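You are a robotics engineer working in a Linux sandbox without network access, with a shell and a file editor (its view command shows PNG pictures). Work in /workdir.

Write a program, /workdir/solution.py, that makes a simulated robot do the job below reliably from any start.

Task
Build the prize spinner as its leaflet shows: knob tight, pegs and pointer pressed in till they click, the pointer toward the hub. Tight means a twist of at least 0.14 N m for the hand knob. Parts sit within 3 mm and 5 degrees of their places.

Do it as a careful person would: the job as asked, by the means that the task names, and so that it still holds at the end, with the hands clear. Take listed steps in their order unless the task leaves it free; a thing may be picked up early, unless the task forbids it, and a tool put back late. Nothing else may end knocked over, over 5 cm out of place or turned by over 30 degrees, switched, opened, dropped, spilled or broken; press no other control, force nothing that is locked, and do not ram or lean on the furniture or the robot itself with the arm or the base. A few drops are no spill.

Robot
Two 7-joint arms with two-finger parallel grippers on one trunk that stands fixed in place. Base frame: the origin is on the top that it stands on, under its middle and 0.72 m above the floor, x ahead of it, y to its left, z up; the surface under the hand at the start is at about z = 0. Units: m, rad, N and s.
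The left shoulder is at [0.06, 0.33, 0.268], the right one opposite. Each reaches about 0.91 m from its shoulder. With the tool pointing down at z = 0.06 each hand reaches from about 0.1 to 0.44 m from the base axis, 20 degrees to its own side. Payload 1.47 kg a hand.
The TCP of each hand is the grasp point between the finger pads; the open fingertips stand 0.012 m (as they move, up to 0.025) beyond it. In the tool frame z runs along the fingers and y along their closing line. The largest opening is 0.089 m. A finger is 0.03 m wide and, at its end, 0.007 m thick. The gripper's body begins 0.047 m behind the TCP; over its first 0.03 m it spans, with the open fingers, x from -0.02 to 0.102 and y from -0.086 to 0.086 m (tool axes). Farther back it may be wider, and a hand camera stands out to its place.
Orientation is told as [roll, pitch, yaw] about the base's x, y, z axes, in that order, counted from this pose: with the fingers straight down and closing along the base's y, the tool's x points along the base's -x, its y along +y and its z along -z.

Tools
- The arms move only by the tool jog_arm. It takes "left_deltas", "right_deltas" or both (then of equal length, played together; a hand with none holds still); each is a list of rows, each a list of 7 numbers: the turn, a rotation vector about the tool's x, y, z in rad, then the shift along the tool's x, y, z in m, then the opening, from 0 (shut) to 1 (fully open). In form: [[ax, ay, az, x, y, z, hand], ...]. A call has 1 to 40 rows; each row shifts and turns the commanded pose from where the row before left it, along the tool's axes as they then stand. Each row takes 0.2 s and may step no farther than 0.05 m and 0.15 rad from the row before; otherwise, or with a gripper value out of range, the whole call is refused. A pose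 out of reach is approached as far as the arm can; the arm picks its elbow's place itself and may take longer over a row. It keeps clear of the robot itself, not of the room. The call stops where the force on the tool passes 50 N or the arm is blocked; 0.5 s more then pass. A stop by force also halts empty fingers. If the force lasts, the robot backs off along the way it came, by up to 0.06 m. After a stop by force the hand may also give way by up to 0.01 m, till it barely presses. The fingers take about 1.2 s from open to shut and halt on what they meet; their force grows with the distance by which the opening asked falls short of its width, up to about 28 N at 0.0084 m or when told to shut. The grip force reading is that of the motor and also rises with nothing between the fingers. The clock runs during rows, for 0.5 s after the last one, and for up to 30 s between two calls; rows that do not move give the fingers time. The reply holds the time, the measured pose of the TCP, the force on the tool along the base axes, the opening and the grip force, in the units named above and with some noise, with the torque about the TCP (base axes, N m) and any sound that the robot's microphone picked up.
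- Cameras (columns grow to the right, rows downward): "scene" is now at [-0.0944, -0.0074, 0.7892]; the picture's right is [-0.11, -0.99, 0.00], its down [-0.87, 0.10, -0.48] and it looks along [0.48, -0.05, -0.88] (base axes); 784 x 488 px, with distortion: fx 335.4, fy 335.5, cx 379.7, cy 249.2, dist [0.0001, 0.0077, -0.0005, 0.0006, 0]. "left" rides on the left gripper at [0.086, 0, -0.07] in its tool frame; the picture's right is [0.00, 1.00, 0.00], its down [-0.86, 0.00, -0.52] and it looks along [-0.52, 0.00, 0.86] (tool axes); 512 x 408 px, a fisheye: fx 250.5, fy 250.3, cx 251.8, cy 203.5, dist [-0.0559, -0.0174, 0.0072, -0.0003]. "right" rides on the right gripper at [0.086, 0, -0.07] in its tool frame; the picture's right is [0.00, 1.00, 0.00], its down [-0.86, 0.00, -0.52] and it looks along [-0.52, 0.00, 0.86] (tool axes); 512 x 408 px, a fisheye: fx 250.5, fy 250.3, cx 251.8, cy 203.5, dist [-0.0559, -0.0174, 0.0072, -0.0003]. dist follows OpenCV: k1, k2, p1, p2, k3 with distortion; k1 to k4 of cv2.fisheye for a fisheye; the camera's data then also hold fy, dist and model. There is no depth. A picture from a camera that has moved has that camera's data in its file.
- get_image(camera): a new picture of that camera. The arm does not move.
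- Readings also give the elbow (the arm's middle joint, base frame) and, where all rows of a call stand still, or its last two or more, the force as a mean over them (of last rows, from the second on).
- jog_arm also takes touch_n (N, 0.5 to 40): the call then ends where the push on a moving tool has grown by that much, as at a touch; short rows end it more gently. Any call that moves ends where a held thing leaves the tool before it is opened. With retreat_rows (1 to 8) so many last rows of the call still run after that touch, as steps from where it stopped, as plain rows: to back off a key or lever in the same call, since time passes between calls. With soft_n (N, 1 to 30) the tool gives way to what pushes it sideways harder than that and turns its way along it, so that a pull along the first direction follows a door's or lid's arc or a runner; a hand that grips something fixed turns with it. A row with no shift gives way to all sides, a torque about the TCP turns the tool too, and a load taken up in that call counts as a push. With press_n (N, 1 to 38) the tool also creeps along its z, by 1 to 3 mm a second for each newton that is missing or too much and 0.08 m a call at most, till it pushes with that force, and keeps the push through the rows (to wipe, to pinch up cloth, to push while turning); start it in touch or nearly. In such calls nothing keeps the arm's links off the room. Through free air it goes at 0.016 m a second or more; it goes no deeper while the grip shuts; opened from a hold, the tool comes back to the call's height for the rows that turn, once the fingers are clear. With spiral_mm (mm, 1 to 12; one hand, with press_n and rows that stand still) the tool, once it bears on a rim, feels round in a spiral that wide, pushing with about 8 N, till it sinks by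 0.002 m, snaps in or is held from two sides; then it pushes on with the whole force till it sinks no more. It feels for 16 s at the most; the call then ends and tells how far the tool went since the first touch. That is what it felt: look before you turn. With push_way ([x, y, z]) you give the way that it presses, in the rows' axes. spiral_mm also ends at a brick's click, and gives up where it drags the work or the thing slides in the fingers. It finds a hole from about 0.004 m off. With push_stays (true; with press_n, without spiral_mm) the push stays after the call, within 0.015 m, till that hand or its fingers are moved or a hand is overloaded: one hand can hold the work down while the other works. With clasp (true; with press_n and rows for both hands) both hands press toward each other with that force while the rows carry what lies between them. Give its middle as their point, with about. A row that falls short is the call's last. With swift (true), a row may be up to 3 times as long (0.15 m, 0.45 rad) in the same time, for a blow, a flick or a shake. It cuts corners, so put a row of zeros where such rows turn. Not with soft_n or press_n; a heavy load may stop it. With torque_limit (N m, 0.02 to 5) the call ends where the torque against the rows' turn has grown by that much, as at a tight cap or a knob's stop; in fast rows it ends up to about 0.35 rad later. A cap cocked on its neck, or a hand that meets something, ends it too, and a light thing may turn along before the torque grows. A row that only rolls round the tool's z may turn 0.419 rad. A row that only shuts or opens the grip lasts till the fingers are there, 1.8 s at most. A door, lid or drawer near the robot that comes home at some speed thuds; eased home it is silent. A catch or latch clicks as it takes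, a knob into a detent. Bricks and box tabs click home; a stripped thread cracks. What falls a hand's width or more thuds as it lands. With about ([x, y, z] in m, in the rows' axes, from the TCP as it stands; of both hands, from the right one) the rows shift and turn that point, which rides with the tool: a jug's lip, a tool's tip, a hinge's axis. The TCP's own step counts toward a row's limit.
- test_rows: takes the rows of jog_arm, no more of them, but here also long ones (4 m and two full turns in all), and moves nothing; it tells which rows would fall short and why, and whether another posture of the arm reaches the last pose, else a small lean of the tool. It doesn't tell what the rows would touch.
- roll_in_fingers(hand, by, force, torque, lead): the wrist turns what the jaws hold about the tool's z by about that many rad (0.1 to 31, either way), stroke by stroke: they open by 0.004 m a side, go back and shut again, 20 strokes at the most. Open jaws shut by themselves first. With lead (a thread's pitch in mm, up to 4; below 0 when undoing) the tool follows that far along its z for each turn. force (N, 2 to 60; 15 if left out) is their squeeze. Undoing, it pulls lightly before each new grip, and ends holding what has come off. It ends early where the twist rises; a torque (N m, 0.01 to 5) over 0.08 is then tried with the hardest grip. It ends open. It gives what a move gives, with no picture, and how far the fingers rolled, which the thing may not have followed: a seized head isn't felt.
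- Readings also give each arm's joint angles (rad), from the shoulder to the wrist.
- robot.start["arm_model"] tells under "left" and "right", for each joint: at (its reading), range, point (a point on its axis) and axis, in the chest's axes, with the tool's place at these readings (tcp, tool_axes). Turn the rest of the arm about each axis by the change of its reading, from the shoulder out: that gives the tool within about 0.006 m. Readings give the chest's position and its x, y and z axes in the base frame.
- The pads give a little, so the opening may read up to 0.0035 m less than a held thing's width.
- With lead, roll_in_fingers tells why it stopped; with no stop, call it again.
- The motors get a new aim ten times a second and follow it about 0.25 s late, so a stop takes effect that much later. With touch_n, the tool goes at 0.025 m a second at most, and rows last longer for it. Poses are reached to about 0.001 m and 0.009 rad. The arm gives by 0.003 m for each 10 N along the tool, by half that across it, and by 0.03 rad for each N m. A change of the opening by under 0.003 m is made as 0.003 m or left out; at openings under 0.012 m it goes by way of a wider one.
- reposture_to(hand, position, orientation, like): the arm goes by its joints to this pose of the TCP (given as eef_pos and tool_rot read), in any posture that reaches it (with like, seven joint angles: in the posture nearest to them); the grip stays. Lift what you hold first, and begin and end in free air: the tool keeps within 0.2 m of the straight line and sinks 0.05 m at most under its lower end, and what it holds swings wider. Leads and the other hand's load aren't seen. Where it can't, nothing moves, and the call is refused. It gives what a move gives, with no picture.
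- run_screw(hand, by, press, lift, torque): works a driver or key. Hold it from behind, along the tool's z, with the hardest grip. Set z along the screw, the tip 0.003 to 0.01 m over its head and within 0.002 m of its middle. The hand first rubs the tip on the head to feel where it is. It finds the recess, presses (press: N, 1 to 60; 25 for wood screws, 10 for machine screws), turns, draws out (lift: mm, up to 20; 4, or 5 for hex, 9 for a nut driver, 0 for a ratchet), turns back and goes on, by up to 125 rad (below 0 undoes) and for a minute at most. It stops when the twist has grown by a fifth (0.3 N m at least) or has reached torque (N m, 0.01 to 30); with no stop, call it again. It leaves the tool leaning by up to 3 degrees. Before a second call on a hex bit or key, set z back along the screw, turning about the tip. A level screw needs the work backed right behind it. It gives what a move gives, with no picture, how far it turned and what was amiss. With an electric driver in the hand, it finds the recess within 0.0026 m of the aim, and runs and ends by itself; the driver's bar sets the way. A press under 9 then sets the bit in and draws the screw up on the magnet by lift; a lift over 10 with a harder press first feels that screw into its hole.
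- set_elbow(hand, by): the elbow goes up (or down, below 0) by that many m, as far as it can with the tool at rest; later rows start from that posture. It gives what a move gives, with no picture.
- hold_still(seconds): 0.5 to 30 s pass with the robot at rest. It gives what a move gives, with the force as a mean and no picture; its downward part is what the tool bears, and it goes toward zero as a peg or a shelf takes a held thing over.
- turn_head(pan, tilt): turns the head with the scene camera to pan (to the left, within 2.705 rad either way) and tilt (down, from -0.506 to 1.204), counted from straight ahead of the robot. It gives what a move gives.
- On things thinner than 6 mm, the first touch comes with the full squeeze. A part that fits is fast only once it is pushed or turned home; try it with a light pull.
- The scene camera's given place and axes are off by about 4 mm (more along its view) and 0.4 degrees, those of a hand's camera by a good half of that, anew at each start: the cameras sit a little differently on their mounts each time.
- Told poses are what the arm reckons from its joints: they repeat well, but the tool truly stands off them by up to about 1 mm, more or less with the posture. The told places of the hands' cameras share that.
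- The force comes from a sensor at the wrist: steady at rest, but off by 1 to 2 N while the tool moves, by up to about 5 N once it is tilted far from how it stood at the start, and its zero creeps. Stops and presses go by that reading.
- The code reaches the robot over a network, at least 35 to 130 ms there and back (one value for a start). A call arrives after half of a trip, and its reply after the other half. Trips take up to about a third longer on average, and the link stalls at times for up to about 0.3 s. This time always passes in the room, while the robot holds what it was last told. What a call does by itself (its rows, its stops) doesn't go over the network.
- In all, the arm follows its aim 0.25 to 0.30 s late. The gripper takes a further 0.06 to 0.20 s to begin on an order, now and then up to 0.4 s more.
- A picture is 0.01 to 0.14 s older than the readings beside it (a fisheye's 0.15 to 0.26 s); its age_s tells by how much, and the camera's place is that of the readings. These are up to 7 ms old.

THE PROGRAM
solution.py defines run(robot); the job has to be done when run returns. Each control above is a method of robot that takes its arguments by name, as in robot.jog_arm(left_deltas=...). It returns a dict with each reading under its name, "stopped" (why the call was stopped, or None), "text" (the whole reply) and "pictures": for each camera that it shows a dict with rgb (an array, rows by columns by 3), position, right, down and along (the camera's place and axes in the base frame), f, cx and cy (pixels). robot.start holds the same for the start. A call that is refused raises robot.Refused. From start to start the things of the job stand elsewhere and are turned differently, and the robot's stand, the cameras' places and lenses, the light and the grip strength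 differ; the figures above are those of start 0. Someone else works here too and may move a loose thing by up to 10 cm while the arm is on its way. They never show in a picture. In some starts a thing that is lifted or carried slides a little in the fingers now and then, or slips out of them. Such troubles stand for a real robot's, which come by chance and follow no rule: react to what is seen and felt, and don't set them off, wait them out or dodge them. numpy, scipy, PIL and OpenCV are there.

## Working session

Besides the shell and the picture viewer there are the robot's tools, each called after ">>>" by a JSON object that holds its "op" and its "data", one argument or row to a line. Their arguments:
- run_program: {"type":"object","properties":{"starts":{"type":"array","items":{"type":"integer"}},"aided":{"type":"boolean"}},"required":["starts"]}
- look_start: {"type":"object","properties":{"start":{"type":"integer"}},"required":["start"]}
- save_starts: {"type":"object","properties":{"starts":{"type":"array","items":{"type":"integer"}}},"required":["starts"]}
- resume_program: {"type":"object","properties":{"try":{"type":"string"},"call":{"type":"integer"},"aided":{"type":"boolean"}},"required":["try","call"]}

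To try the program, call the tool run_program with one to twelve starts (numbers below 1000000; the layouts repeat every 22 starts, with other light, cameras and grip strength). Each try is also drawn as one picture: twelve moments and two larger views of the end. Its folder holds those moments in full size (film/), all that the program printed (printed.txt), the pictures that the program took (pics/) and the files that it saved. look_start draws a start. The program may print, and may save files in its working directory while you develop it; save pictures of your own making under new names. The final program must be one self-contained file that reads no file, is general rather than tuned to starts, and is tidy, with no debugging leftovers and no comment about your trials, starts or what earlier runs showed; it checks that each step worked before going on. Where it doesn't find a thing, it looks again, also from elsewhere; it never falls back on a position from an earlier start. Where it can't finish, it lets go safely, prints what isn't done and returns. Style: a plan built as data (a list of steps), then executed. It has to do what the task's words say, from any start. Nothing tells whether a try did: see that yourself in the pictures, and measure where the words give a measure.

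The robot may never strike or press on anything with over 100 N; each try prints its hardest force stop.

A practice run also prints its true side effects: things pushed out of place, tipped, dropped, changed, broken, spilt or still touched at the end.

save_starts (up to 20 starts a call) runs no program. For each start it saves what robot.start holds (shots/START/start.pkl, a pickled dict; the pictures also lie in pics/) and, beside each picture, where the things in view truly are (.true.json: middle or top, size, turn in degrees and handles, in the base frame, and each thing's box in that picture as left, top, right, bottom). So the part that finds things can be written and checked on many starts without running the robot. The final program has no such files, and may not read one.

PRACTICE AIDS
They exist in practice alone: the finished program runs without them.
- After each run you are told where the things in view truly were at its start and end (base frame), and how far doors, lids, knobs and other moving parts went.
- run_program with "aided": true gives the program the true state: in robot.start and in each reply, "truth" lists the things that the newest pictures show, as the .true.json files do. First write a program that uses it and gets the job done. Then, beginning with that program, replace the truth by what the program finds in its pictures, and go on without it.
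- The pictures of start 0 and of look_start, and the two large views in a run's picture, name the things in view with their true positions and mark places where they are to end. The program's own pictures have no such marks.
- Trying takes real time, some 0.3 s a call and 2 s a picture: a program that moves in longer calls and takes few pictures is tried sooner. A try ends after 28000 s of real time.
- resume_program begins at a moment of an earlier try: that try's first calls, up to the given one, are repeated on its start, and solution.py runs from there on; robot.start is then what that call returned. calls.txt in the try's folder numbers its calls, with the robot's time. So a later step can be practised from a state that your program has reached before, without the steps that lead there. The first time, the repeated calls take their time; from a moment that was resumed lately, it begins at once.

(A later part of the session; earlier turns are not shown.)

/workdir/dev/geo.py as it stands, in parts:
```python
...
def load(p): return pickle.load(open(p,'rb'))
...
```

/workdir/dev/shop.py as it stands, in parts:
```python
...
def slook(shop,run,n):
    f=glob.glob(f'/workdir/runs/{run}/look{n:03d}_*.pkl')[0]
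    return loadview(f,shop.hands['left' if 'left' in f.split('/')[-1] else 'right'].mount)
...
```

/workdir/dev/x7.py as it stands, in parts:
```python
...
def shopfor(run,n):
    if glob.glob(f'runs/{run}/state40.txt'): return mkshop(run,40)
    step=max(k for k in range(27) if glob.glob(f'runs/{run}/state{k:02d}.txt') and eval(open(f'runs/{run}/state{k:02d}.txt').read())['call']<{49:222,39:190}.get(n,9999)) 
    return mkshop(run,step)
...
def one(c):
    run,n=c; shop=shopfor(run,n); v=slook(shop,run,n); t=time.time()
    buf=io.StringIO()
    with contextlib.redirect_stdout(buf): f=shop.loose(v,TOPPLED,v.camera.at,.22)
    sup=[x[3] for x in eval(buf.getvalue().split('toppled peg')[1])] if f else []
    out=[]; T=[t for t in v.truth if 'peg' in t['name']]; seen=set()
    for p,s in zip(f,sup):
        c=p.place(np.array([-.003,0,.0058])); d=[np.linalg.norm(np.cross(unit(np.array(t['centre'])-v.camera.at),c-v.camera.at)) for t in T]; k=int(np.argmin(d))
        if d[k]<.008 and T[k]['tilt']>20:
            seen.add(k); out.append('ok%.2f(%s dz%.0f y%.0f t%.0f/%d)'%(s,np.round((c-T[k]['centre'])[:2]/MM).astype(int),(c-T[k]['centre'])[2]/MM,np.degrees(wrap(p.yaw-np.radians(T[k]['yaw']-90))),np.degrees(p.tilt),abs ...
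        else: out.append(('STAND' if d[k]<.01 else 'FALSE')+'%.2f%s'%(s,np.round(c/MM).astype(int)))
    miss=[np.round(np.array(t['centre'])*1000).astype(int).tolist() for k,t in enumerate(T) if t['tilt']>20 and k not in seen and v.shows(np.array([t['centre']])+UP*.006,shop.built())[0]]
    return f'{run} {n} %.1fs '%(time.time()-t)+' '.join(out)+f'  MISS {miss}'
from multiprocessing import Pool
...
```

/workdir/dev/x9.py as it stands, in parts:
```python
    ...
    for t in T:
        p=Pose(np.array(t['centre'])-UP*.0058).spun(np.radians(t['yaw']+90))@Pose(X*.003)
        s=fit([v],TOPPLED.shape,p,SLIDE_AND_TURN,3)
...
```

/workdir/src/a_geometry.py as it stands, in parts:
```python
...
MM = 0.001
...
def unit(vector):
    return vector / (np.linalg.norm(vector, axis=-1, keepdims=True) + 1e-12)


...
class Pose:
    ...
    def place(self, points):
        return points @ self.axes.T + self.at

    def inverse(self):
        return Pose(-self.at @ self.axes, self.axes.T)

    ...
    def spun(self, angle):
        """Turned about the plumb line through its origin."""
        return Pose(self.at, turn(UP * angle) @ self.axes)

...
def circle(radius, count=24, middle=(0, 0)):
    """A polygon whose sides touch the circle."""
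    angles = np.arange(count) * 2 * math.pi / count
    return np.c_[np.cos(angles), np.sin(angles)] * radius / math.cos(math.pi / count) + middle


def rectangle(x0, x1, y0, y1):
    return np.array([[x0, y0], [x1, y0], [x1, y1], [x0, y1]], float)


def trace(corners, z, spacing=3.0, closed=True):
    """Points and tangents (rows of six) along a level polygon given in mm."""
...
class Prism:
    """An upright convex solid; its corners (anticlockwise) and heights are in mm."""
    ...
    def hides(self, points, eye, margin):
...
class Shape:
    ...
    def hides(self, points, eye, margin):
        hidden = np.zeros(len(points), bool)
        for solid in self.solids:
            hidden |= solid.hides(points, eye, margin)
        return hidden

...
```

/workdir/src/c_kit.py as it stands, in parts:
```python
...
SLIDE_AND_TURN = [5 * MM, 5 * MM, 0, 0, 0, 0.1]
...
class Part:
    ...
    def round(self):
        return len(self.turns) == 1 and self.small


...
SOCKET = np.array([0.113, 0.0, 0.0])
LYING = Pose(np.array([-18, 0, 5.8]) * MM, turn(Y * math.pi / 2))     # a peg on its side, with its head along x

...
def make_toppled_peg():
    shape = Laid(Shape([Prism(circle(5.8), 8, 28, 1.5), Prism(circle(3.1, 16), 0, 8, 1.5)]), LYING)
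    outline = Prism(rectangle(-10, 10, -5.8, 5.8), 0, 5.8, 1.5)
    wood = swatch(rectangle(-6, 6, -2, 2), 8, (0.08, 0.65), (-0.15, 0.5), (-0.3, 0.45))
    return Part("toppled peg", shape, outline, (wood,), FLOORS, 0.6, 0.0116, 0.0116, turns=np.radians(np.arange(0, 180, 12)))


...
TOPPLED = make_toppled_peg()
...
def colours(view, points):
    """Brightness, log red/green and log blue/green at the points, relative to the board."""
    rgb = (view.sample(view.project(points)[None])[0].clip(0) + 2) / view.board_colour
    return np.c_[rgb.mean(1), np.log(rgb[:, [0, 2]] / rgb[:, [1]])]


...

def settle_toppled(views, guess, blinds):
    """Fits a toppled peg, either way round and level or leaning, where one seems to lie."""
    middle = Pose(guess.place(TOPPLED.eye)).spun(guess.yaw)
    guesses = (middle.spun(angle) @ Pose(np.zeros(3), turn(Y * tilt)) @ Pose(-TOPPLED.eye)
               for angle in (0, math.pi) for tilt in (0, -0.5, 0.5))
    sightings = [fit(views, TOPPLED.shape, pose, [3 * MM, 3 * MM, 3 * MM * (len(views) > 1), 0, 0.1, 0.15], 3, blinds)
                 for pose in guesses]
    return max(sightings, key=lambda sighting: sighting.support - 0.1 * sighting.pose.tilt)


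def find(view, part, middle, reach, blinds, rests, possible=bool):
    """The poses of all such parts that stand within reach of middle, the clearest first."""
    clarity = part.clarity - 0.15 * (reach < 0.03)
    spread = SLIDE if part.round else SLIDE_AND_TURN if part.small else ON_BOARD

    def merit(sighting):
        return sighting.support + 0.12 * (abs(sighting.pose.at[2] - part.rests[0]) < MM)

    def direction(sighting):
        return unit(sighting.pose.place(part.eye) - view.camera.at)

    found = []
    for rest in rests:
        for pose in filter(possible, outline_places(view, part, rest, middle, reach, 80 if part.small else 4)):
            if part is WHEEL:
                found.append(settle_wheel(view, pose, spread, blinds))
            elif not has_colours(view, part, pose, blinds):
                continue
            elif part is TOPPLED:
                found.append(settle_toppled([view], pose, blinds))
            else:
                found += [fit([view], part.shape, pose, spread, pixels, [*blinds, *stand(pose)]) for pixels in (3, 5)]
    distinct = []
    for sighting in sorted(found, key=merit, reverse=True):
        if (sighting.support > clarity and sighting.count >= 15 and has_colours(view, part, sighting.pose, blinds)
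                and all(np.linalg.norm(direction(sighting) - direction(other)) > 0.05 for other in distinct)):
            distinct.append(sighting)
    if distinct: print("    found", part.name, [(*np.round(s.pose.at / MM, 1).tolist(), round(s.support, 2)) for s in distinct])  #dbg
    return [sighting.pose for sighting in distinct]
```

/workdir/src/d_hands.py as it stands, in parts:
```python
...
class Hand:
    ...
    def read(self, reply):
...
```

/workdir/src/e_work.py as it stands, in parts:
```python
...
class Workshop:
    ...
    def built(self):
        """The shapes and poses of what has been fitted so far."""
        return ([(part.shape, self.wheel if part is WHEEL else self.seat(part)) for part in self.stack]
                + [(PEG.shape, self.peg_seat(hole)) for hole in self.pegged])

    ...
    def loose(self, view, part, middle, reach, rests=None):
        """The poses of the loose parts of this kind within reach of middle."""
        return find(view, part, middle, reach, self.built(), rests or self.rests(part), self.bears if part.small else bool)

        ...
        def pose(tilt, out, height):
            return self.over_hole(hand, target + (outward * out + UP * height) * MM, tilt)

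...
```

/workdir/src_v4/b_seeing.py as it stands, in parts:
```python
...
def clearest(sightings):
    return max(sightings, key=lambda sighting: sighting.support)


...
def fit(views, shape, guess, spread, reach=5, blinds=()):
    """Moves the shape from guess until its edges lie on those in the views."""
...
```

View /workdir/v/p9.png

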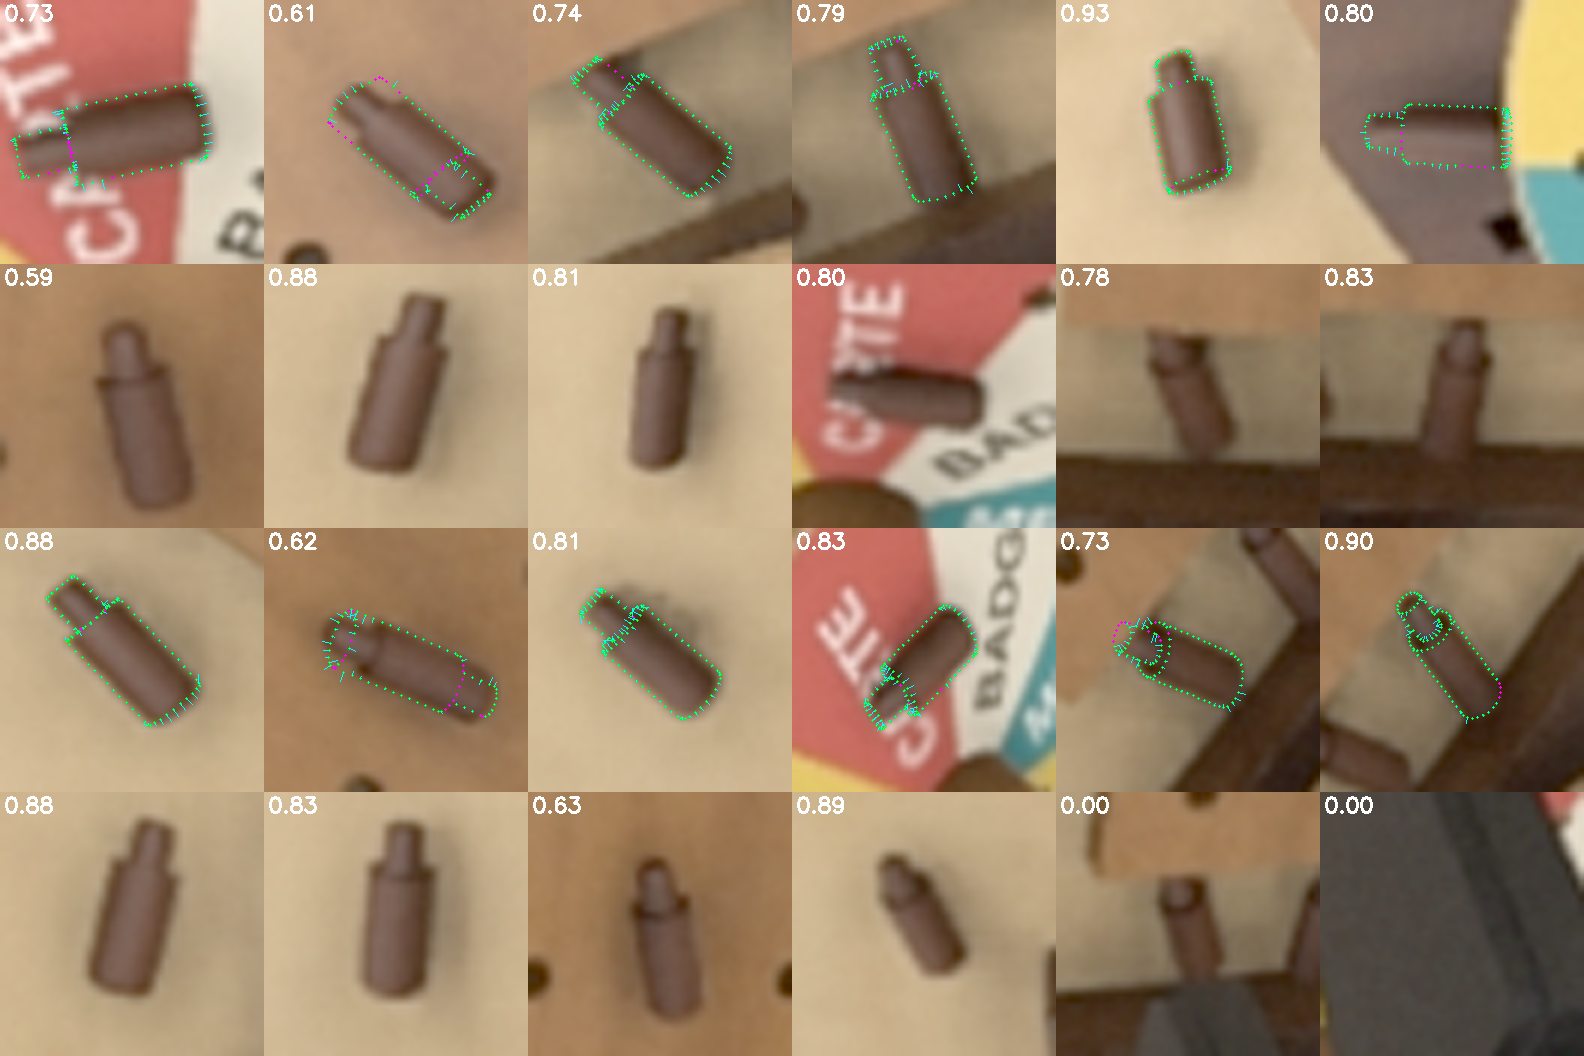

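```bash
cd /workdir && python3 - <<'EOF'
def sub(f,a,b):
    s=open(f).read(); assert s.count(a)==1,(f,a,s.count(a)); open(f,'w').write(s.replace(a,b))
sub('src/c_kit.py','Prism(circle(5.8), 8, 28, 1.5), Prism(circle(3.1, 16), 0, 8, 1.5)]), LYING)','Prism(circle(5.8, 16), 8, 29.8, 1.5), Prism(circle(3.1, 12), 0, 8, 1.5)]), LYING)')
sub('src/c_kit.py','rectangle(-10, 10, -5.8, 5.8)','rectangle(-11, 11, -5.8, 5.8)')
sub('src/c_kit.py','np.array([-18, 0, 5.8])','np.array([-19, 0, 5.8])')
s=open('src/c_kit.py').read()
a=s.index('def settle_toppled'); b=s.index('def find(')
s=s[:a]+'''def settle_toppled(view, guess, blinds):
    """Fits a toppled peg either way round; it counts as far as its outline differs from what lies around it."""
    best = clearest(fit([view], TOPPLED.shape, guess.spun(angle) @ Pose(X * along * MM), SLIDE_AND_TURN, 3, blinds)
                    for angle in (0, math.pi) for along in (0, 4))
    body = np.median(colours(view, best.pose.place(TOPPLED.swatches[0][0])), axis=0)
    around = colours(view, best.pose.place(trace(rectangle(-23, 15, -8.5, 8.5), 5.8)[:, :3]))
    differs = abs(np.log(around[:, 0] / body[0])) + abs(around[:, 1:] - body[1:]).sum(1) > 0.3
    best.share=differs.mean()
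    best.support *= min(1, differs.mean() / 0.8)
    return best


'''+s[b:]
s=s.replace('settle_toppled([view], pose','settle_toppled(view, pose')
s=s.replace('round(s.support, 2))','round(s.support, 2), round(float(getattr(s,"share",0)),2))')
open('src/c_kit.py','w').write(s)
s=open('dev/x7.py').read()
s=s.replace("sup=[x[3] for x","sup=[x[3:] for x").replace("'ok%.2f(%s dz%.0f y%.0f t%.0f/%d)'%(s,","'ok%s(%s dz%.0f y%.0f/%d)'%(s,").replace("np.degrees(p.tilt),abs","abs").replace("+'%.2f%s'%(s,","+'%s%s'%(s,").replace('Pool(4)','Pool(2)').replace('-.003,0','-.004,0').replace("['yaw']-90","['yaw']+90").replace('return f\'{run} {n} %.1fs \'%(time.time()-t)+\' \'.join(out)','return f\'{run} {n} %.1fs \'%(time.time()-t)+\' \'.join(out).replace(", ","/")')
open('dev/x7.py','w').write(s)
EOF
OMP_NUM_THREADS=1 python3 dev/x7.py
```

```text
040_start0 28 4.0s ok(0.96/0.97)([3 0] dz-0 y1/0) ok(0.89/1.0)([1 1] dz-0 y1/0) ok(0.87/0.92)([ 1 -3] dz-10 y-179/0) ok(0.85/1.0)([ 1 -1] dz-0 y1/0) ok(0.88/1.0)([ 5 -6] dz-12 y1/0) ok(0.73/1.0)([ 1 -1] dz-0 y1/0) FALSE(0.66/0.82)[ 258 -181   18] ok(0.75/1.0)([ 0 -1] dz1 y1/0) FALSE(0.73/0.95)[ 394 -228    6] ok(np.float64(0.69)/0.66)([-7  3] dz1 y-177/0) FALSE(0.65/0.87)[ 368 -237    6] FALSE(np.float64(0.61)/0.74)[ 365 -258   28]  MISS []
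040_start0 29 3.7s ok(0.89/1.0)([-2 -2] dz-10 y179/0) ok(0.97/0.97)([8 4] dz-12 y1/0) ok(0.71/0.97)([-2  7] dz-0 y179/0) ok(0.82/1.0)([ 1 -1] dz1 y1/0) FALSE(0.67/0.82)[ 259 -181   18] ok(0.63/1.0)([ 1 -1] dz-0 y1/0) FALSE(0.62/0.95)[ 372 -229   18] FALSE(np.float64(0.64)/0.74)[ 367 -258   28]  MISS [[389, -117, 42]]
040_start0 30 5.1s ok(0.87/1.0)([2 0] dz-0 y0/0) ok(0.84/1.0)([1 0] dz-0 y1/0) ok(0.82/1.0)([1 1] dz-10 y-178/0) ok(0.81/1.0)([1 0] dz-0 y1/0) ok(0.77/1.0)([0 0] dz-0 y0/0) FALSE(np.float64(0.74)/0.79)[ 257 -183   18] ok(0.73/1.0)([0 0] dz-0 y-2/0) ok(0.81/1.0)([-1  0] dz1 y12/0) FALSE(np.float64(0.61)/0.79)[ 363 -230   18]  MISS [[389, -117, 42]]
040_start0 31 5.2s ok(0.91/1.0)([-2  2] dz-10 y180/0) ok(0.86/1.0)([1 0] dz-0 y0/0) ok(0.85/1.0)([1 0] dz-0 y-0/0) ok(0.82/1.0)([0 0] dz-0 y-2/0) ok(0.82/1.0)([0 0] dz-0 y0/0) ok(0.79/1.0)([1 0] dz-0 y1/0) ok(0.77/0.95)([-7 -1] dz1 y-165/0) FALSE(np.float64(0.61)/0.79)[ 367 -255   18] FALSE(0.65/0.84)[ 360 -233   28]  MISS [[389, -117, 42]]
040_start0 32 3.9s ok(0.91/1.0)([2 0] dz-0 y0/0) ok(0.9/1.0)([ 1 -2] dz-0 y0/0) ok(0.8/1.0)([ 1 -2] dz-0 y-1/0) ok(0.8/1.0)([ 1 -1] dz-0 y1/0) ok(0.76/1.0)([ 0 -3] dz-0 y1/0) FALSE(0.67/0.84)[ 563 -161   18] ok(0.79/0.95)([-6 -1] dz1 y-177/0) FALSE(np.float64(0.61)/0.76)[ 361 -259   18] FALSE(0.64/0.87)[ 561 -141   28]  MISS [[389, -117, 42]]
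040_start0 33 4.8s ok(0.92/1.0)([1 0] dz-0 y0/0) ok(0.89/1.0)([ 0 -1] dz-0 y0/0) ok(0.88/0.89)([-7 -2] dz-10 y179/0) ok(0.84/1.0)([-3  7] dz-0 y-179/0) ok(0.8/1.0)([0 0] dz-0 y0/0) FALSE(0.75/1.0)[ 610 -157   18] ok(0.7/0.97)([0 8] dz-0 y-177/0) FALSE(0.69/0.89)[ 562 -140   18] FALSE(np.float64(0.62)/0.76)[ 556 -160   18] FALSE(np.float64(0.64)/0.76)[ 379 -259   28] FALSE(0.63/0.92)[ 403 -174   28]  MISS [[389, -117, 42]]
040_start0 34 4.8s ok(0.9/1.0)([-3  2] dz-10 y-180/0) ok(0.88/1.0)([ 0 -1] dz-0 y0/0) ok(0.85/1.0)([ 1 -1] dz-0 y1/0) ok(0.8/1.0)([-3  5] dz-0 y178/0) ok(0.79/1.0)([-1  0] dz-0 y-0/0) ok(0.76/1.0)([ 0 -1] dz-0 y2/0) FALSE(np.float64(0.69)/0.79)[ 360 -233   18] FALSE(np.float64(0.61)/0.71)[ 366 -255   18] ok(0.68/1.0)([-7 -3] dz1 y155/0)  MISS [[389, -117, 42]]
040_start0 35 4.3s ok(0.95/1.0)([-6  3] dz-10 y-179/0) ok(0.86/1.0)([0 8] dz-0 y-178/0) ok(0.86/1.0)([ 0 -1] dz-0 y0/0) ok(0.8/1.0)([-2  6] dz-0 y-177/0) ok(0.91/1.0)([4 4] dz-12 y-0/0) FALSE(0.66/0.87)[ 385 -254   18] FALSE(0.61/0.82)[ 358 -254   18]  MISS [[389, -117, 42]]
040_start0 36 3.3s ok(0.9/1.0)([1 0] dz-0 y0/0) ok(0.88/1.0)([2 0] dz-0 y-0/0) ok(0.84/0.92)([-2  7] dz-0 y180/0) FALSE(0.64/0.84)[ 368 -233   18] FALSE(0.63/0.82)[ 287 -204   18] ok(0.72/1.0)([ 1 -1] dz1 y1/0) FALSE(np.float64(0.65)/0.79)[ 364 -254    6] FALSE(0.64/0.84)[ 378 -120   43] FALSE(0.61/0.89)[ 214 -206    6]  MISS [[389, -117, 42]]
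040_start0 37 2.5s ok(0.9/1.0)([-4 -7] dz-10 y180/0) ok(0.86/0.95)([-2  7] dz-0 y179/0) ok(0.83/1.0)([1 0] dz-0 y1/0) ok(0.72/1.0)([ 1 -5] dz-0 y2/0) FALSE(0.71/0.84)[ 380 -233   18] ok(0.75/1.0)([ 0 -1] dz1 y-0/0) FALSE(0.63/0.87)[ 359 -231   28]  MISS [[389, -117, 42]]
039_start6 49 2.0s FALSE(0.77/0.92)[ 388 -243   18] FALSE(np.float64(0.61)/0.74)[ 233 -216   18]  MISS []
039_start6 91 4.3s ok(0.82/0.92)([-1  4] dz-6 y-147/32) FALSE(np.float64(0.69)/0.79)[ 378 -257   18] FALSE(0.65/0.97)[ 382 -410   18] FALSE(0.63/0.97)[ 378 -240   18] FALSE(0.64/0.87)[ 213 -151   43]  MISS []
039_start6 92 2.7s FALSE(0.78/0.87)[ 377 -241   18] ok(0.77/1.0)([-1  1] dz-6 y-151/32) FALSE(0.67/0.82)[ 402 -240   18]  MISS []
039_start6 94 4.2s ok(0.79/1.0)([0 4] dz-6 y-146/32) FALSE(0.76/0.92)[ 378 -241   18] FALSE(0.69/0.84)[ 365 -261   18] FALSE(0.74/0.92)[ 414 -186   28] FALSE(0.62/0.82)[ 299 -192   18] FALSE(0.64/0.82)[ 271 -199   28]  MISS []
039_start6 99 2.2s ok(0.73/1.0)([-3 -6] dz-6 y34/32) FALSE(np.float64(0.61)/0.71)[ 374 -242   18] FALSE(np.float64(0.62)/0.71)[ 391 -239   28]  MISS []
038_start0 92 3.9s ok(0.82/1.0)([0 0] dz-0 y179/0) FALSE(0.65/0.89)[ 366 -225    6] FALSE(np.float64(0.63)/0.79)[ 366 -246    6]  MISS []
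038_start0 93 2.8s ok(0.82/0.95)([1 6] dz-0 y-1/0) FALSE(0.62/0.84)[ 369 -260   18] FALSE(0.61/0.92)[ 369 -230   18]  MISS []
039_start5 39 3.7s FALSE(0.65/0.82)[ 368 -217   18] FALSE(0.76/0.87)[ 350 -165   28] FALSE(0.63/0.84)[ 368 -242   18] STAND(0.63/1.0)[ 296 -398   18] FALSE(0.7/0.84)[ 394 -164   28] FALSE(0.65/0.87)[ 371 -383   28]  MISS []
039_start7 39 4.0s FALSE(0.6/0.92)[ 360 -223   18] STAND(0.62/1.0)[ 216 -208   28] FALSE(0.62/0.84)[ 355 -387   28]  MISS []
```

```bash
cd /workdir && python3 - <<'EOF'
s=open('src/c_kit.py').read()
a=s.index('def settle_toppled'); b=s.index('def find(')
s=s[:a]+'''def stands_out(view, pose):
    """How well a peg that lies at pose would be of one colour, and another than what is around it."""
    inside = pose.place(np.array([[x, y, 5.8] for x in (-17, -15, -13, -8, -4, 0, 4, 8.5) for y in (-0.22, 0, 0.22)]) * MM)
    inside = pose.place(np.array([[x, y * (1.4 if x < -11 else 3), 5.8] for x in (-17, -15, -13, -8, -4, 0, 4, 8.5) for y in (-1, 0, 1)]) * MM)
    outline = np.array([[-21, 5], [-13, 5], [-13, 8], [13, 8]])
    around = trace(np.r_[outline, outline[::-1] * [1, -1]], 5.8, 2)[:, :3]
    eye = pose.inverse().place(view.camera.at)
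    around = around[~TOPPLED.shape.hides(around + 0.03 * unit(around - eye), eye, 1 * MM)]
    inside, around = colours(view, inside), colours(view, pose.place(around))
    for seen in (inside, around):
        seen[:, 0] = np.log(seen[:, 0])
    middle = np.median(inside, axis=0)
    inside, around = (abs(seen - middle).sum(1) for seen in (inside, around))
    return np.mean(around[:, None] > inside + 0.1)


def settle_toppled(view, guess, blinds):
    """Fits a toppled peg either way round."""
    sightings = [fit([view], TOPPLED.shape, guess.spun(angle) @ Pose(X * along * MM), SLIDE_AND_TURN, 3, blinds)
                 for angle in (0, math.pi) for along in (-3, 0, 4)]
    for sighting in sightings:
        sighting.share = stands_out(view, sighting.pose); sighting.raw=sighting.support
        sighting.support = 0.3 * sighting.support + 0.7 * sighting.share
    return clearest(sightings)


'''+s[b:]
s=s.replace('round(s.support, 2), round(float(getattr(s,"share",0)),2))','round(float(s.support), 2), round(float(getattr(s,"share",0)),2))')
open('src/c_kit.py','w').write(s)
s=open('dev/x7.py').read()
s=s.replace("'ok%s(%s dz%.0f y%.0f/%d)'%(s,np.round((c-T[k]['centre'])[:2]/MM).astype(int),","'ok%s(%d:%.0f dz%.0f y%.0f/%d)'%(s,T[k]['centre'][0]*1000,d[k]/MM,").replace("np.radians(T[k]['yaw']+90)","np.radians(T[k]['yaw']+90+180*(T[k]['yaw']==-161))")
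open('dev/x7.py','w').write(s)
EOF
OMP_NUM_THREADS=1 python3 dev/x7.py
```

```text
040_start0 28 5.8s ok(0.92/0.9)(446:2 dz-0 y1/0) ok(0.91/0.92)(443:1 dz-0 y1/0) ok(0.87/0.87)(278:1 dz-0 y1/0) ok(0.84/0.82)(258:1 dz-10 y1/0) FALSE(0.83/0.93)[ 374 -229   18] ok(0.8/0.9)(244:1 dz-0 y177/0) ok(0.79/0.77)(328:2 dz-0 y1/0) ok(0.91/0.98)(270:0 dz1 y1/0) FALSE(0.78/0.91)[ 371 -259   18] FALSE(0.7/0.72)[ 258 -181   18] FALSE(0.64/0.73)[ 350 -246   18] ok(0.68/0.69)(389:6 dz1 y-0/0) FALSE(0.64/0.71)[ 355 -238    6]  MISS []
040_start0 29 4.6s ok(0.95/0.98)(258:1 dz-10 y-1/0) ok(0.91/0.98)(278:1 dz-0 y-1/0) ok(0.84/0.92)(244:3 dz-0 y1/0) ok(0.94/1.0)(270:1 dz1 y1/0) FALSE(0.82/0.91)[ 369 -259   18] FALSE(0.81/0.89)[ 362 -229   18] ok(0.93/0.91)(443:1 dz-12 y1/0) FALSE(0.74/0.87)[ 205 -181   18] FALSE(0.71/0.79)[ 379 -228   18] FALSE(0.69/0.7)[ 259 -181   18] FALSE(0.67/0.75)[ 349 -241   18] ok(0.74/0.84)(389:7 dz1 y-3/0)  MISS []
040_start0 30 7.2s ok(0.94/0.97)(446:1 dz-0 y0/0) ok(0.93/0.98)(443:1 dz-0 y0/0) ok(0.89/0.97)(244:4 dz-0 y179/0) ok(0.89/0.96)(278:0 dz-0 y-2/0) ok(0.82/0.81)(328:1 dz-0 y1/0) ok(0.82/0.81)(258:1 dz-10 y2/0) FALSE(0.79/0.94)[ 347 -242   18] ok(0.89/0.94)(270:1 dz1 y10/0) FALSE(0.77/0.89)[ 381 -255   18] FALSE(0.76/0.82)[ 363 -230   18] ok(0.82/0.95)(389:5 dz1 y168/0) FALSE(0.63/0.57)[ 257 -183   18]  MISS []
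040_start0 31 7.3s ok(0.94/1.0)(443:1 dz-0 y1/0) ok(0.92/0.93)(258:1 dz-10 y-0/0) ok(0.9/0.97)(244:6 dz-0 y-179/0) ok(0.89/0.94)(278:0 dz-0 y-1/0) ok(0.86/0.86)(328:1 dz-0 y0/0) ok(0.81/0.8)(446:1 dz-0 y-0/0) FALSE(0.78/0.9)[ 258 -199   18] ok(0.9/1.0)(270:2 dz1 y1/0) FALSE(0.76/0.84)[ 362 -227   18] FALSE(0.76/0.84)[ 370 -255   18] FALSE(0.74/0.85)[ 214 -184   18] FALSE(0.65/0.76)[ 290 -194   18] FALSE(0.7/0.78)[ 359 -248   28]  MISS [[389, -117, 42]]
040_start0 32 5.0s ok(0.91/0.96)(278:2 dz-0 y-1/0) ok(0.89/0.94)(244:3 dz-0 y1/0) ok(0.87/0.91)(443:1 dz-0 y1/0) FALSE(0.85/0.99)[ 563 -149   18] ok(0.85/0.82)(446:2 dz-0 y0/0) ok(0.79/0.85)(328:3 dz-0 y1/0) ok(0.91/0.99)(270:1 dz1 y1/0) FALSE(0.74/0.79)[ 361 -259   18] FALSE(0.7/0.81)[ 379 -259   18] FALSE(0.69/0.73)[ 256 -181   18] FALSE(0.78/0.85)[ 553 -180    6] FALSE(0.69/0.72)[ 561 -141   28] FALSE(0.65/0.7)[ 361 -226    6] FALSE(0.64/0.71)[ 288 -190    6] FALSE(0.62/0.67)[ 379 -121   43]  MISS [[389, -117, 42]]
040_start0 33 6.8s ok(0.97/1.0)(328:1 dz-0 y0/0) ok(0.93/0.95)(258:1 dz-10 y-1/0) ok(0.92/0.98)(443:1 dz-0 y0/0) ok(0.92/0.98)(278:0 dz-0 y1/0) FALSE(0.91/0.97)[ 592 -159   18] ok(0.89/0.98)(244:0 dz-0 y2/0) ok(0.85/0.82)(446:1 dz-0 y0/0) FALSE(0.82/0.86)[ 565 -130   18] FALSE(0.81/0.89)[ 556 -163   18] FALSE(0.77/0.87)[ 555 -172   18] FALSE(0.71/0.77)[ 379 -259   18] FALSE(0.82/0.9)[ 403 -174   28] FALSE(0.65/0.78)[ 387 -239   18] FALSE(0.65/0.76)[ 363 -258   18] FALSE(0.7/0.82)[ 585 -224    6]  MISS [[389, -117, 42]]
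040_start0 34 6.8s ok(0.95/0.97)(258:1 dz-10 y0/0) ok(0.91/0.96)(278:5 dz-0 y178/0) ok(0.91/0.92)(328:1 dz-0 y0/0) ok(0.9/0.92)(446:1 dz-0 y1/0) ok(0.9/0.94)(244:1 dz-0 y0/0) ok(0.85/0.95)(443:2 dz-0 y1/0) FALSE(0.79/0.95)[ 203 -184   18] FALSE(0.75/0.77)[ 358 -255   18] FALSE(0.85/1.0)[ 550 -161   28] FALSE(0.7/0.7)[ 360 -233   18] FALSE(0.68/0.76)[ 382 -255   18] FALSE(0.76/0.86)[ 219 -175    6] ok(0.76/0.79)(270:8 dz1 y155/0) FALSE(0.65/0.65)[ 259 -192   28]  MISS [[389, -117, 42]]
040_start0 35 6.0s ok(0.96/1.0)(328:1 dz-0 y0/0) ok(0.94/1.0)(244:0 dz-0 y2/0) ok(0.94/0.93)(258:1 dz-10 y1/0) ok(0.9/0.96)(443:1 dz-0 y-0/0) ok(0.88/0.92)(446:1 dz-0 y-0/0) FALSE(0.86/1.0)[ 206 -184   18] FALSE(0.81/0.95)[ 355 -230   18] FALSE(0.75/0.88)[ 386 -230   18] FALSE(0.74/0.81)[ 366 -254   18] FALSE(0.72/0.74)[ 385 -254   18] FALSE(0.65/0.73)[ 604 -417   18] FALSE(0.64/0.73)[ 576 -206   18] FALSE(0.64/0.73)[ 363 -402    6] FALSE(0.63/0.67)[ 291 -222   28] FALSE(0.62/0.67)[ 595 -364   28]  MISS [[389, -117, 42]]
040_start0 36 4.7s ok(0.85/0.87)(278:1 dz-0 y0/0) ok(0.84/0.81)(244:1 dz-0 y0/0) ok(0.82/0.8)(443:2 dz-0 y-0/0) FALSE(0.82/0.92)[ 218 -204   18] ok(0.92/1.0)(270:2 dz1 y1/0) FALSE(0.75/0.8)[ 362 -233   18] FALSE(0.75/0.81)[ 362 -256   18] FALSE(0.73/0.77)[ 287 -204   18] FALSE(0.69/0.77)[ 254 -186    6]  MISS [[389, -117, 42]]
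040_start0 37 3.3s ok(0.85/0.89)(278:1 dz-0 y-0/0) ok(0.83/0.84)(443:1 dz-0 y1/0) ok(0.81/0.84)(244:5 dz-0 y2/0) ok(0.93/1.0)(270:1 dz1 y-0/0) FALSE(0.78/0.81)[ 380 -233   18] FALSE(0.73/0.77)[ 367 -233   18] ok(0.84/0.89)(258:1 dz-22 y-2/0)  MISS [[389, -117, 42]]
039_start6 49 2.4s FALSE(0.78/0.85)[ 399 -243   18] FALSE(0.73/0.77)[ 233 -216   18]  MISS []
039_start6 91 5.9s ok(0.86/0.88)(285:1 dz-6 y-147/32) FALSE(0.83/0.97)[ 362 -257   18] FALSE(0.8/0.91)[ 387 -266   18] FALSE(0.79/0.88)[ 378 -247   18] FALSE(0.86/0.99)[ 412 -185   28] FALSE(0.81/0.89)[ 218 -156   43] FALSE(0.67/0.68)[ 382 -410   18] FALSE(0.65/0.69)[ 298 -192   18]  MISS []
039_start6 92 3.6s ok(0.8/0.81)(285:1 dz-6 y-151/32) FALSE(0.8/0.82)[ 377 -249   18] FALSE(0.75/0.8)[ 395 -240   18] FALSE(0.81/0.93)[ 242 -180   43] FALSE(0.75/0.83)[261 -99  75] FALSE(0.73/0.84)[ 229 -214    6] FALSE(0.61/0.65)[ 435 -169   18] FALSE(0.61/0.61)[393 -20  43]  MISS []
039_start6 94 5.8s FALSE(0.83/0.86)[ 378 -241   18] ok(0.8/0.81)(285:0 dz-6 y-146/32) FALSE(0.78/0.86)[ 398 -266   18] FALSE(0.89/0.95)[ 414 -186   28] FALSE(0.71/0.75)[ 377 -266   18] FALSE(0.7/0.68)[ 263 -193   18] FALSE(0.69/0.72)[ 299 -192   18] FALSE(0.62/0.68)[ 212 -193   18] FALSE(0.63/0.71)[ 437 -160    6]  MISS []
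039_start6 99 2.6s ok(0.81/0.82)(285:1 dz-6 y-146/32) FALSE(0.7/0.76)[ 377 -239   18] FALSE(0.8/0.85)[ 391 -239   28] FALSE(0.65/0.66)[ 365 -243   18] FALSE(0.69/0.74)[410 -20  43]  MISS []
038_start0 92 5.4s ok(0.88/0.9)(249:0 dz-0 y179/0) FALSE(0.77/0.88)[ 346 -247   18] FALSE(0.77/0.84)[ 362 -237   18] FALSE(0.74/0.82)[ 369 -256   18] FALSE(0.69/0.8)[ 384 -256   18] FALSE(0.63/0.69)[ 263 -182   18] FALSE(0.75/0.9)[ 342 -154   43] FALSE(0.62/0.68)[ 195 -182   18] FALSE(0.69/0.78)[ 405 -172   43]  MISS []
038_start0 93 3.5s FALSE(0.82/0.91)[ 369 -260   18] ok(0.82/0.83)(249:2 dz-0 y179/0) FALSE(0.75/0.89)[ 377 -231   18] FALSE(0.66/0.72)[ 352 -239    6]  MISS []
039_start5 39 5.0s FALSE(0.78/0.84)[ 368 -219   18] FALSE(0.87/0.96)[ 397 -164   28] FALSE(0.75/0.83)[ 390 -242   18] FALSE(0.74/0.77)[ 369 -243   18] FALSE(0.69/0.74)[ 213 -218   18] FALSE(0.8/0.82)[ 351 -165   28] FALSE(0.66/0.73)[ 302 -212   18] FALSE(0.73/0.83)[ 357 -232    6] FALSE(0.63/0.67)[ 375 -384   28]  MISS []
039_start7 39 5.2s FALSE(0.81/0.94)[ 346 -234   18] FALSE(0.8/0.89)[ 360 -223   18] FALSE(0.77/0.84)[ 359 -246   18] FALSE(0.7/0.8)[ 383 -246   18] FALSE(0.64/0.74)[ 201 -197    6] FALSE(0.63/0.67)[ 359 -387   28] FALSE(0.61/0.71)[ 295 -210   28]  MISS []
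```

```bash
cd /workdir && cat > dev/x10.py <<'EOF'
exec(open('/workdir/dev/x7.py').read().split('def one')[0])
def one(c):
    run,n=c; shop=shopfor(run,n); v=slook(shop,run,n)
    with contextlib.redirect_stdout(io.StringIO()): f=shop.loose(v,TOPPLED,v.camera.at,.22)
    T=[t for t in v.truth if 'peg' in t['name']]; out=[]
    for pose in f:
        c=pose.place(np.array([-.004,0,.0058])); d=[np.linalg.norm(np.cross(unit(np.array(t['centre'])-v.camera.at),c-v.camera.at)) for t in T]; k=int(np.argmin(d))
        if c[0]>.5: continue
        ok=d[k]<.008 and T[k]['tilt']>20
        inside = pose.place(np.array([[x, y * (1.4 if x < -11 else 3), 5.8] for x in (-17, -15, -13, -8, -4, 0, 4, 8.5) for y in (-1, 0, 1)]) * MM)
        outline = np.array([[-21, 5], [-13, 5], [-13, 8], [13, 8]])
        around = trace(np.r_[outline, outline[::-1] * [1, -1]], 5.8, 2)[:, :3]
        eye = pose.inverse().place(v.camera.at)
        around = around[~TOPPLED.shape.hides(around + 0.03 * unit(around - eye), eye, 1 * MM)]
        raw=fit([v],TOPPLED.shape,pose,SLIDE_AND_TURN,2,shop.built()).support
        out.append((ok,run,n,int(T[k]['centre'][0]*1000) if ok else np.round(c/MM).astype(int).tolist(),raw,colours(v,inside),colours(v,pose.place(around)),stands_out(v,pose)))
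    return out
from multiprocessing import Pool
with Pool(2) as p: R=sum(p.map(one,cases),[])
pickle.dump(R,open('/tmp/R.pkl','wb'))
EOF
OMP_NUM_THREADS=1 python3 dev/x10.py; cat > /tmp/a.py <<'EOF'
import pickle,numpy as np,cv2
R=pickle.load(open('/tmp/R.pkl','rb'))
def feats(r):
    ok,run,n,w,raw,I,A,so=r; m=np.median(I,0)
    L=lambda S:np.c_[np.log(S[:,0]),S[:,1:]]
    d=abs(L(A)-L(m[None])).sum(1)
    return dict(raw=raw,so=so,b=m[0],r=m[1],bl=m[2],ring=np.mean(d>.3),hue=np.mean(abs(A[:,1:]-m[1:]).sum(1)>.15),isd=np.std(I[:,1:],0).sum(),bsd=np.std(np.log(I[:,0])))
F=[(r[0],feats(r),r) for r in R]
for k in F[0][1]:
    for ok in (True,False): print(k,ok,np.round(np.percentile([f[k] for o,f,_ in F if o==ok],[0,5,25,50,75,95,100]),2))
S=lambda f:f['raw']*f['ring']*f['hue']
for o,f,r in sorted(F,key=lambda x:-S(x[1])):
    if (o and S(f)<.62) or (not o and S(f)>.45): print(o,r[1:4],'%.2f'%S(f),{k:round(float(v),2) for k,v in f.items()})
EOF
python3 /tmp/a.py
```

```text
raw True [0.45 0.63 0.72 0.8  0.86 0.92 0.97]
raw False [0.34 0.43 0.49 0.55 0.62 0.73 0.77]
so True [0.69 0.8  0.84 0.92 0.97 1.   1.  ]
so False [0.57 0.67 0.73 0.8  0.87 0.95 1.  ]
b True [0.12 0.19 0.26 0.3  0.35 0.41 0.43]
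b False [0.17 0.22 0.43 0.52 0.56 0.62 0.81]
r True [0.08 0.14 0.19 0.23 0.27 0.33 0.36]
r False [-0.11  0.03  0.04  0.16  0.21  0.25  0.32]
bl True [-0.12 -0.05  0.05  0.09  0.12  0.17  0.2 ]
bl False [-0.35 -0.22 -0.07 -0.04 -0.01  0.16  0.21]
ring True [0.6  0.95 1.   1.   1.   1.   1.  ]
ring False [0.22 0.51 0.67 0.8  0.88 0.97 1.  ]
hue True [0.5  0.94 1.   1.   1.   1.   1.  ]
hue False [0.11 0.31 0.5  0.66 0.79 0.96 1.  ]
isd True [0.06 0.11 0.18 0.2  0.25 0.34 0.5 ]
isd False [0.02 0.02 0.05 0.1  0.15 0.29 0.57]
bsd True [0.12 0.15 0.22 0.28 0.34 0.41 0.61]
bsd False [0.03 0.05 0.09 0.14 0.22 0.39 0.49]
False ('039_start6', 94, [378, -241, 18]) 0.72 {'raw': 0.76, 'so': 0.86, 'b': 0.44, 'r': 0.22, 'bl': -0.07, 'ring': 0.97, 'hue': 0.97, 'isd': 0.15, 'bsd': 0.32}
False ('039_start6', 94, [414, -186, 28]) 0.68 {'raw': 0.74, 'so': 0.95, 'b': 0.22, 'r': 0.3, 'bl': -0.32, 'ring': 0.96, 'hue': 0.96, 'isd': 0.19, 'bsd': 0.1}
False ('040_start0', 34, [259, -192, 28]) 0.61 {'raw': 0.65, 'so': 0.65, 'b': 0.32, 'r': 0.14, 'bl': -0.01, 'ring': 1.0, 'hue': 0.93, 'isd': 0.28, 'bsd': 0.42}
True ('040_start0', 28, 258) 0.61 {'raw': 0.87, 'so': 0.82, 'b': 0.38, 'r': 0.17, 'bl': 0.17, 'ring': 0.94, 'hue': 0.74, 'isd': 0.14, 'bsd': 0.17}
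True ('040_start0', 28, 244) 0.60 {'raw': 0.6, 'so': 0.9, 'b': 0.26, 'r': 0.19, 'bl': 0.12, 'ring': 1.0, 'hue': 1.0, 'isd': 0.19, 'bsd': 0.23}
False ('039_start5', 39, [397, -164, 28]) 0.57 {'raw': 0.65, 'so': 0.96, 'b': 0.19, 'r': 0.27, 'bl': -0.35, 'ring': 0.96, 'hue': 0.91, 'isd': 0.19, 'bsd': 0.12}
False ('039_start5', 39, [351, -165, 28]) 0.52 {'raw': 0.75, 'so': 0.82, 'b': 0.18, 'r': 0.28, 'bl': -0.27, 'ring': 0.8, 'hue': 0.87, 'isd': 0.12, 'bsd': 0.07}
False ('039_start6', 91, [412, -185, 28]) 0.52 {'raw': 0.52, 'so': 0.99, 'b': 0.21, 'r': 0.32, 'bl': -0.34, 'ring': 1.0, 'hue': 1.0, 'isd': 0.24, 'bsd': 0.13}
True ('040_start0', 30, 389) 0.52 {'raw': 0.52, 'so': 0.95, 'b': 0.12, 'r': 0.32, 'bl': 0.08, 'ring': 1.0, 'hue': 1.0, 'isd': 0.31, 'bsd': 0.59}
False ('040_start0', 36, [362, -256, 18]) 0.51 {'raw': 0.6, 'so': 0.81, 'b': 0.56, 'r': 0.14, 'bl': 0.06, 'ring': 0.97, 'hue': 0.88, 'isd': 0.28, 'bsd': 0.31}
False ('040_start0', 35, [355, -230, 18]) 0.50 {'raw': 0.5, 'so': 0.95, 'b': 0.39, 'r': 0.24, 'bl': -0.14, 'ring': 1.0, 'hue': 1.0, 'isd': 0.14, 'bsd': 0.22}
False ('040_start0', 31, [362, -227, 18]) 0.50 {'raw': 0.58, 'so': 0.84, 'b': 0.4, 'r': 0.2, 'bl': -0.04, 'ring': 0.92, 'hue': 0.95, 'isd': 0.2, 'bsd': 0.25}
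False ('040_start0', 31, [258, -199, 18]) 0.50 {'raw': 0.53, 'so': 0.9, 'b': 0.46, 'r': 0.04, 'bl': -0.05, 'ring': 0.94, 'hue': 1.0, 'isd': 0.15, 'bsd': 0.27}
False ('039_start6', 99, [391, -239, 28]) 0.49 {'raw': 0.69, 'so': 0.85, 'b': 0.53, 'r': 0.17, 'bl': -0.02, 'ring': 0.88, 'hue': 0.8, 'isd': 0.05, 'bsd': 0.15}
False ('040_start0', 35, [385, -254, 18]) 0.48 {'raw': 0.65, 'so': 0.74, 'b': 0.54, 'r': 0.22, 'bl': -0.14, 'ring': 0.86, 'hue': 0.86, 'isd': 0.18, 'bsd': 0.19}
False ('040_start0', 28, [258, -181, 18]) 0.48 {'raw': 0.7, 'so': 0.72, 'b': 0.39, 'r': 0.04, 'bl': 0.02, 'ring': 0.9, 'hue': 0.76, 'isd': 0.24, 'bsd': 0.37}
False ('039_start6', 92, [377, -249, 18]) 0.48 {'raw': 0.77, 'so': 0.82, 'b': 0.46, 'r': 0.2, 'bl': -0.04, 'ring': 0.82, 'hue': 0.75, 'isd': 0.09, 'bsd': 0.14}
False ('040_start0', 30, [257, -183, 18]) 0.47 {'raw': 0.74, 'so': 0.57, 'b': 0.32, 'r': 0.1, 'bl': -0.02, 'ring': 0.97, 'hue': 0.65, 'isd': 0.33, 'bsd': 0.45}
False ('040_start0', 33, [403, -174, 28]) 0.46 {'raw': 0.62, 'so': 0.9, 'b': 0.22, 'r': 0.25, 'bl': -0.24, 'ring': 0.84, 'hue': 0.88, 'isd': 0.2, 'bsd': 0.15}
False ('039_start7', 39, [360, -223, 18]) 0.46 {'raw': 0.59, 'so': 0.89, 'b': 0.41, 'r': 0.22, 'bl': -0.07, 'ring': 0.89, 'hue': 0.87, 'isd': 0.08, 'bsd': 0.17}
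False ('039_start5', 39, [368, -219, 18]) 0.45 {'raw': 0.62, 'so': 0.84, 'b': 0.42, 'r': 0.24, 'bl': -0.12, 'ring': 0.9, 'hue': 0.82, 'isd': 0.13, 'bsd': 0.22}
False ('040_start0', 29, [362, -229, 18]) 0.45 {'raw': 0.62, 'so': 0.89, 'b': 0.52, 'r': 0.15, 'bl': 0.0, 'ring': 0.91, 'hue': 0.8, 'isd': 0.1, 'bsd': 0.14}
True ('040_start0', 28, 389) 0.24 {'raw': 0.67, 'so': 0.69, 'b': 0.34, 'r': 0.08, 'bl': 0.2, 'ring': 0.6, 'hue': 0.6, 'isd': 0.35, 'bsd': 0.61}
True ('040_start0', 29, 389) 0.21 {'raw': 0.45, 'so': 0.84, 'b': 0.26, 'r': 0.12, 'bl': 0.17, 'ring': 0.95, 'hue': 0.5, 'isd': 0.24, 'bsd': 0.33}
```

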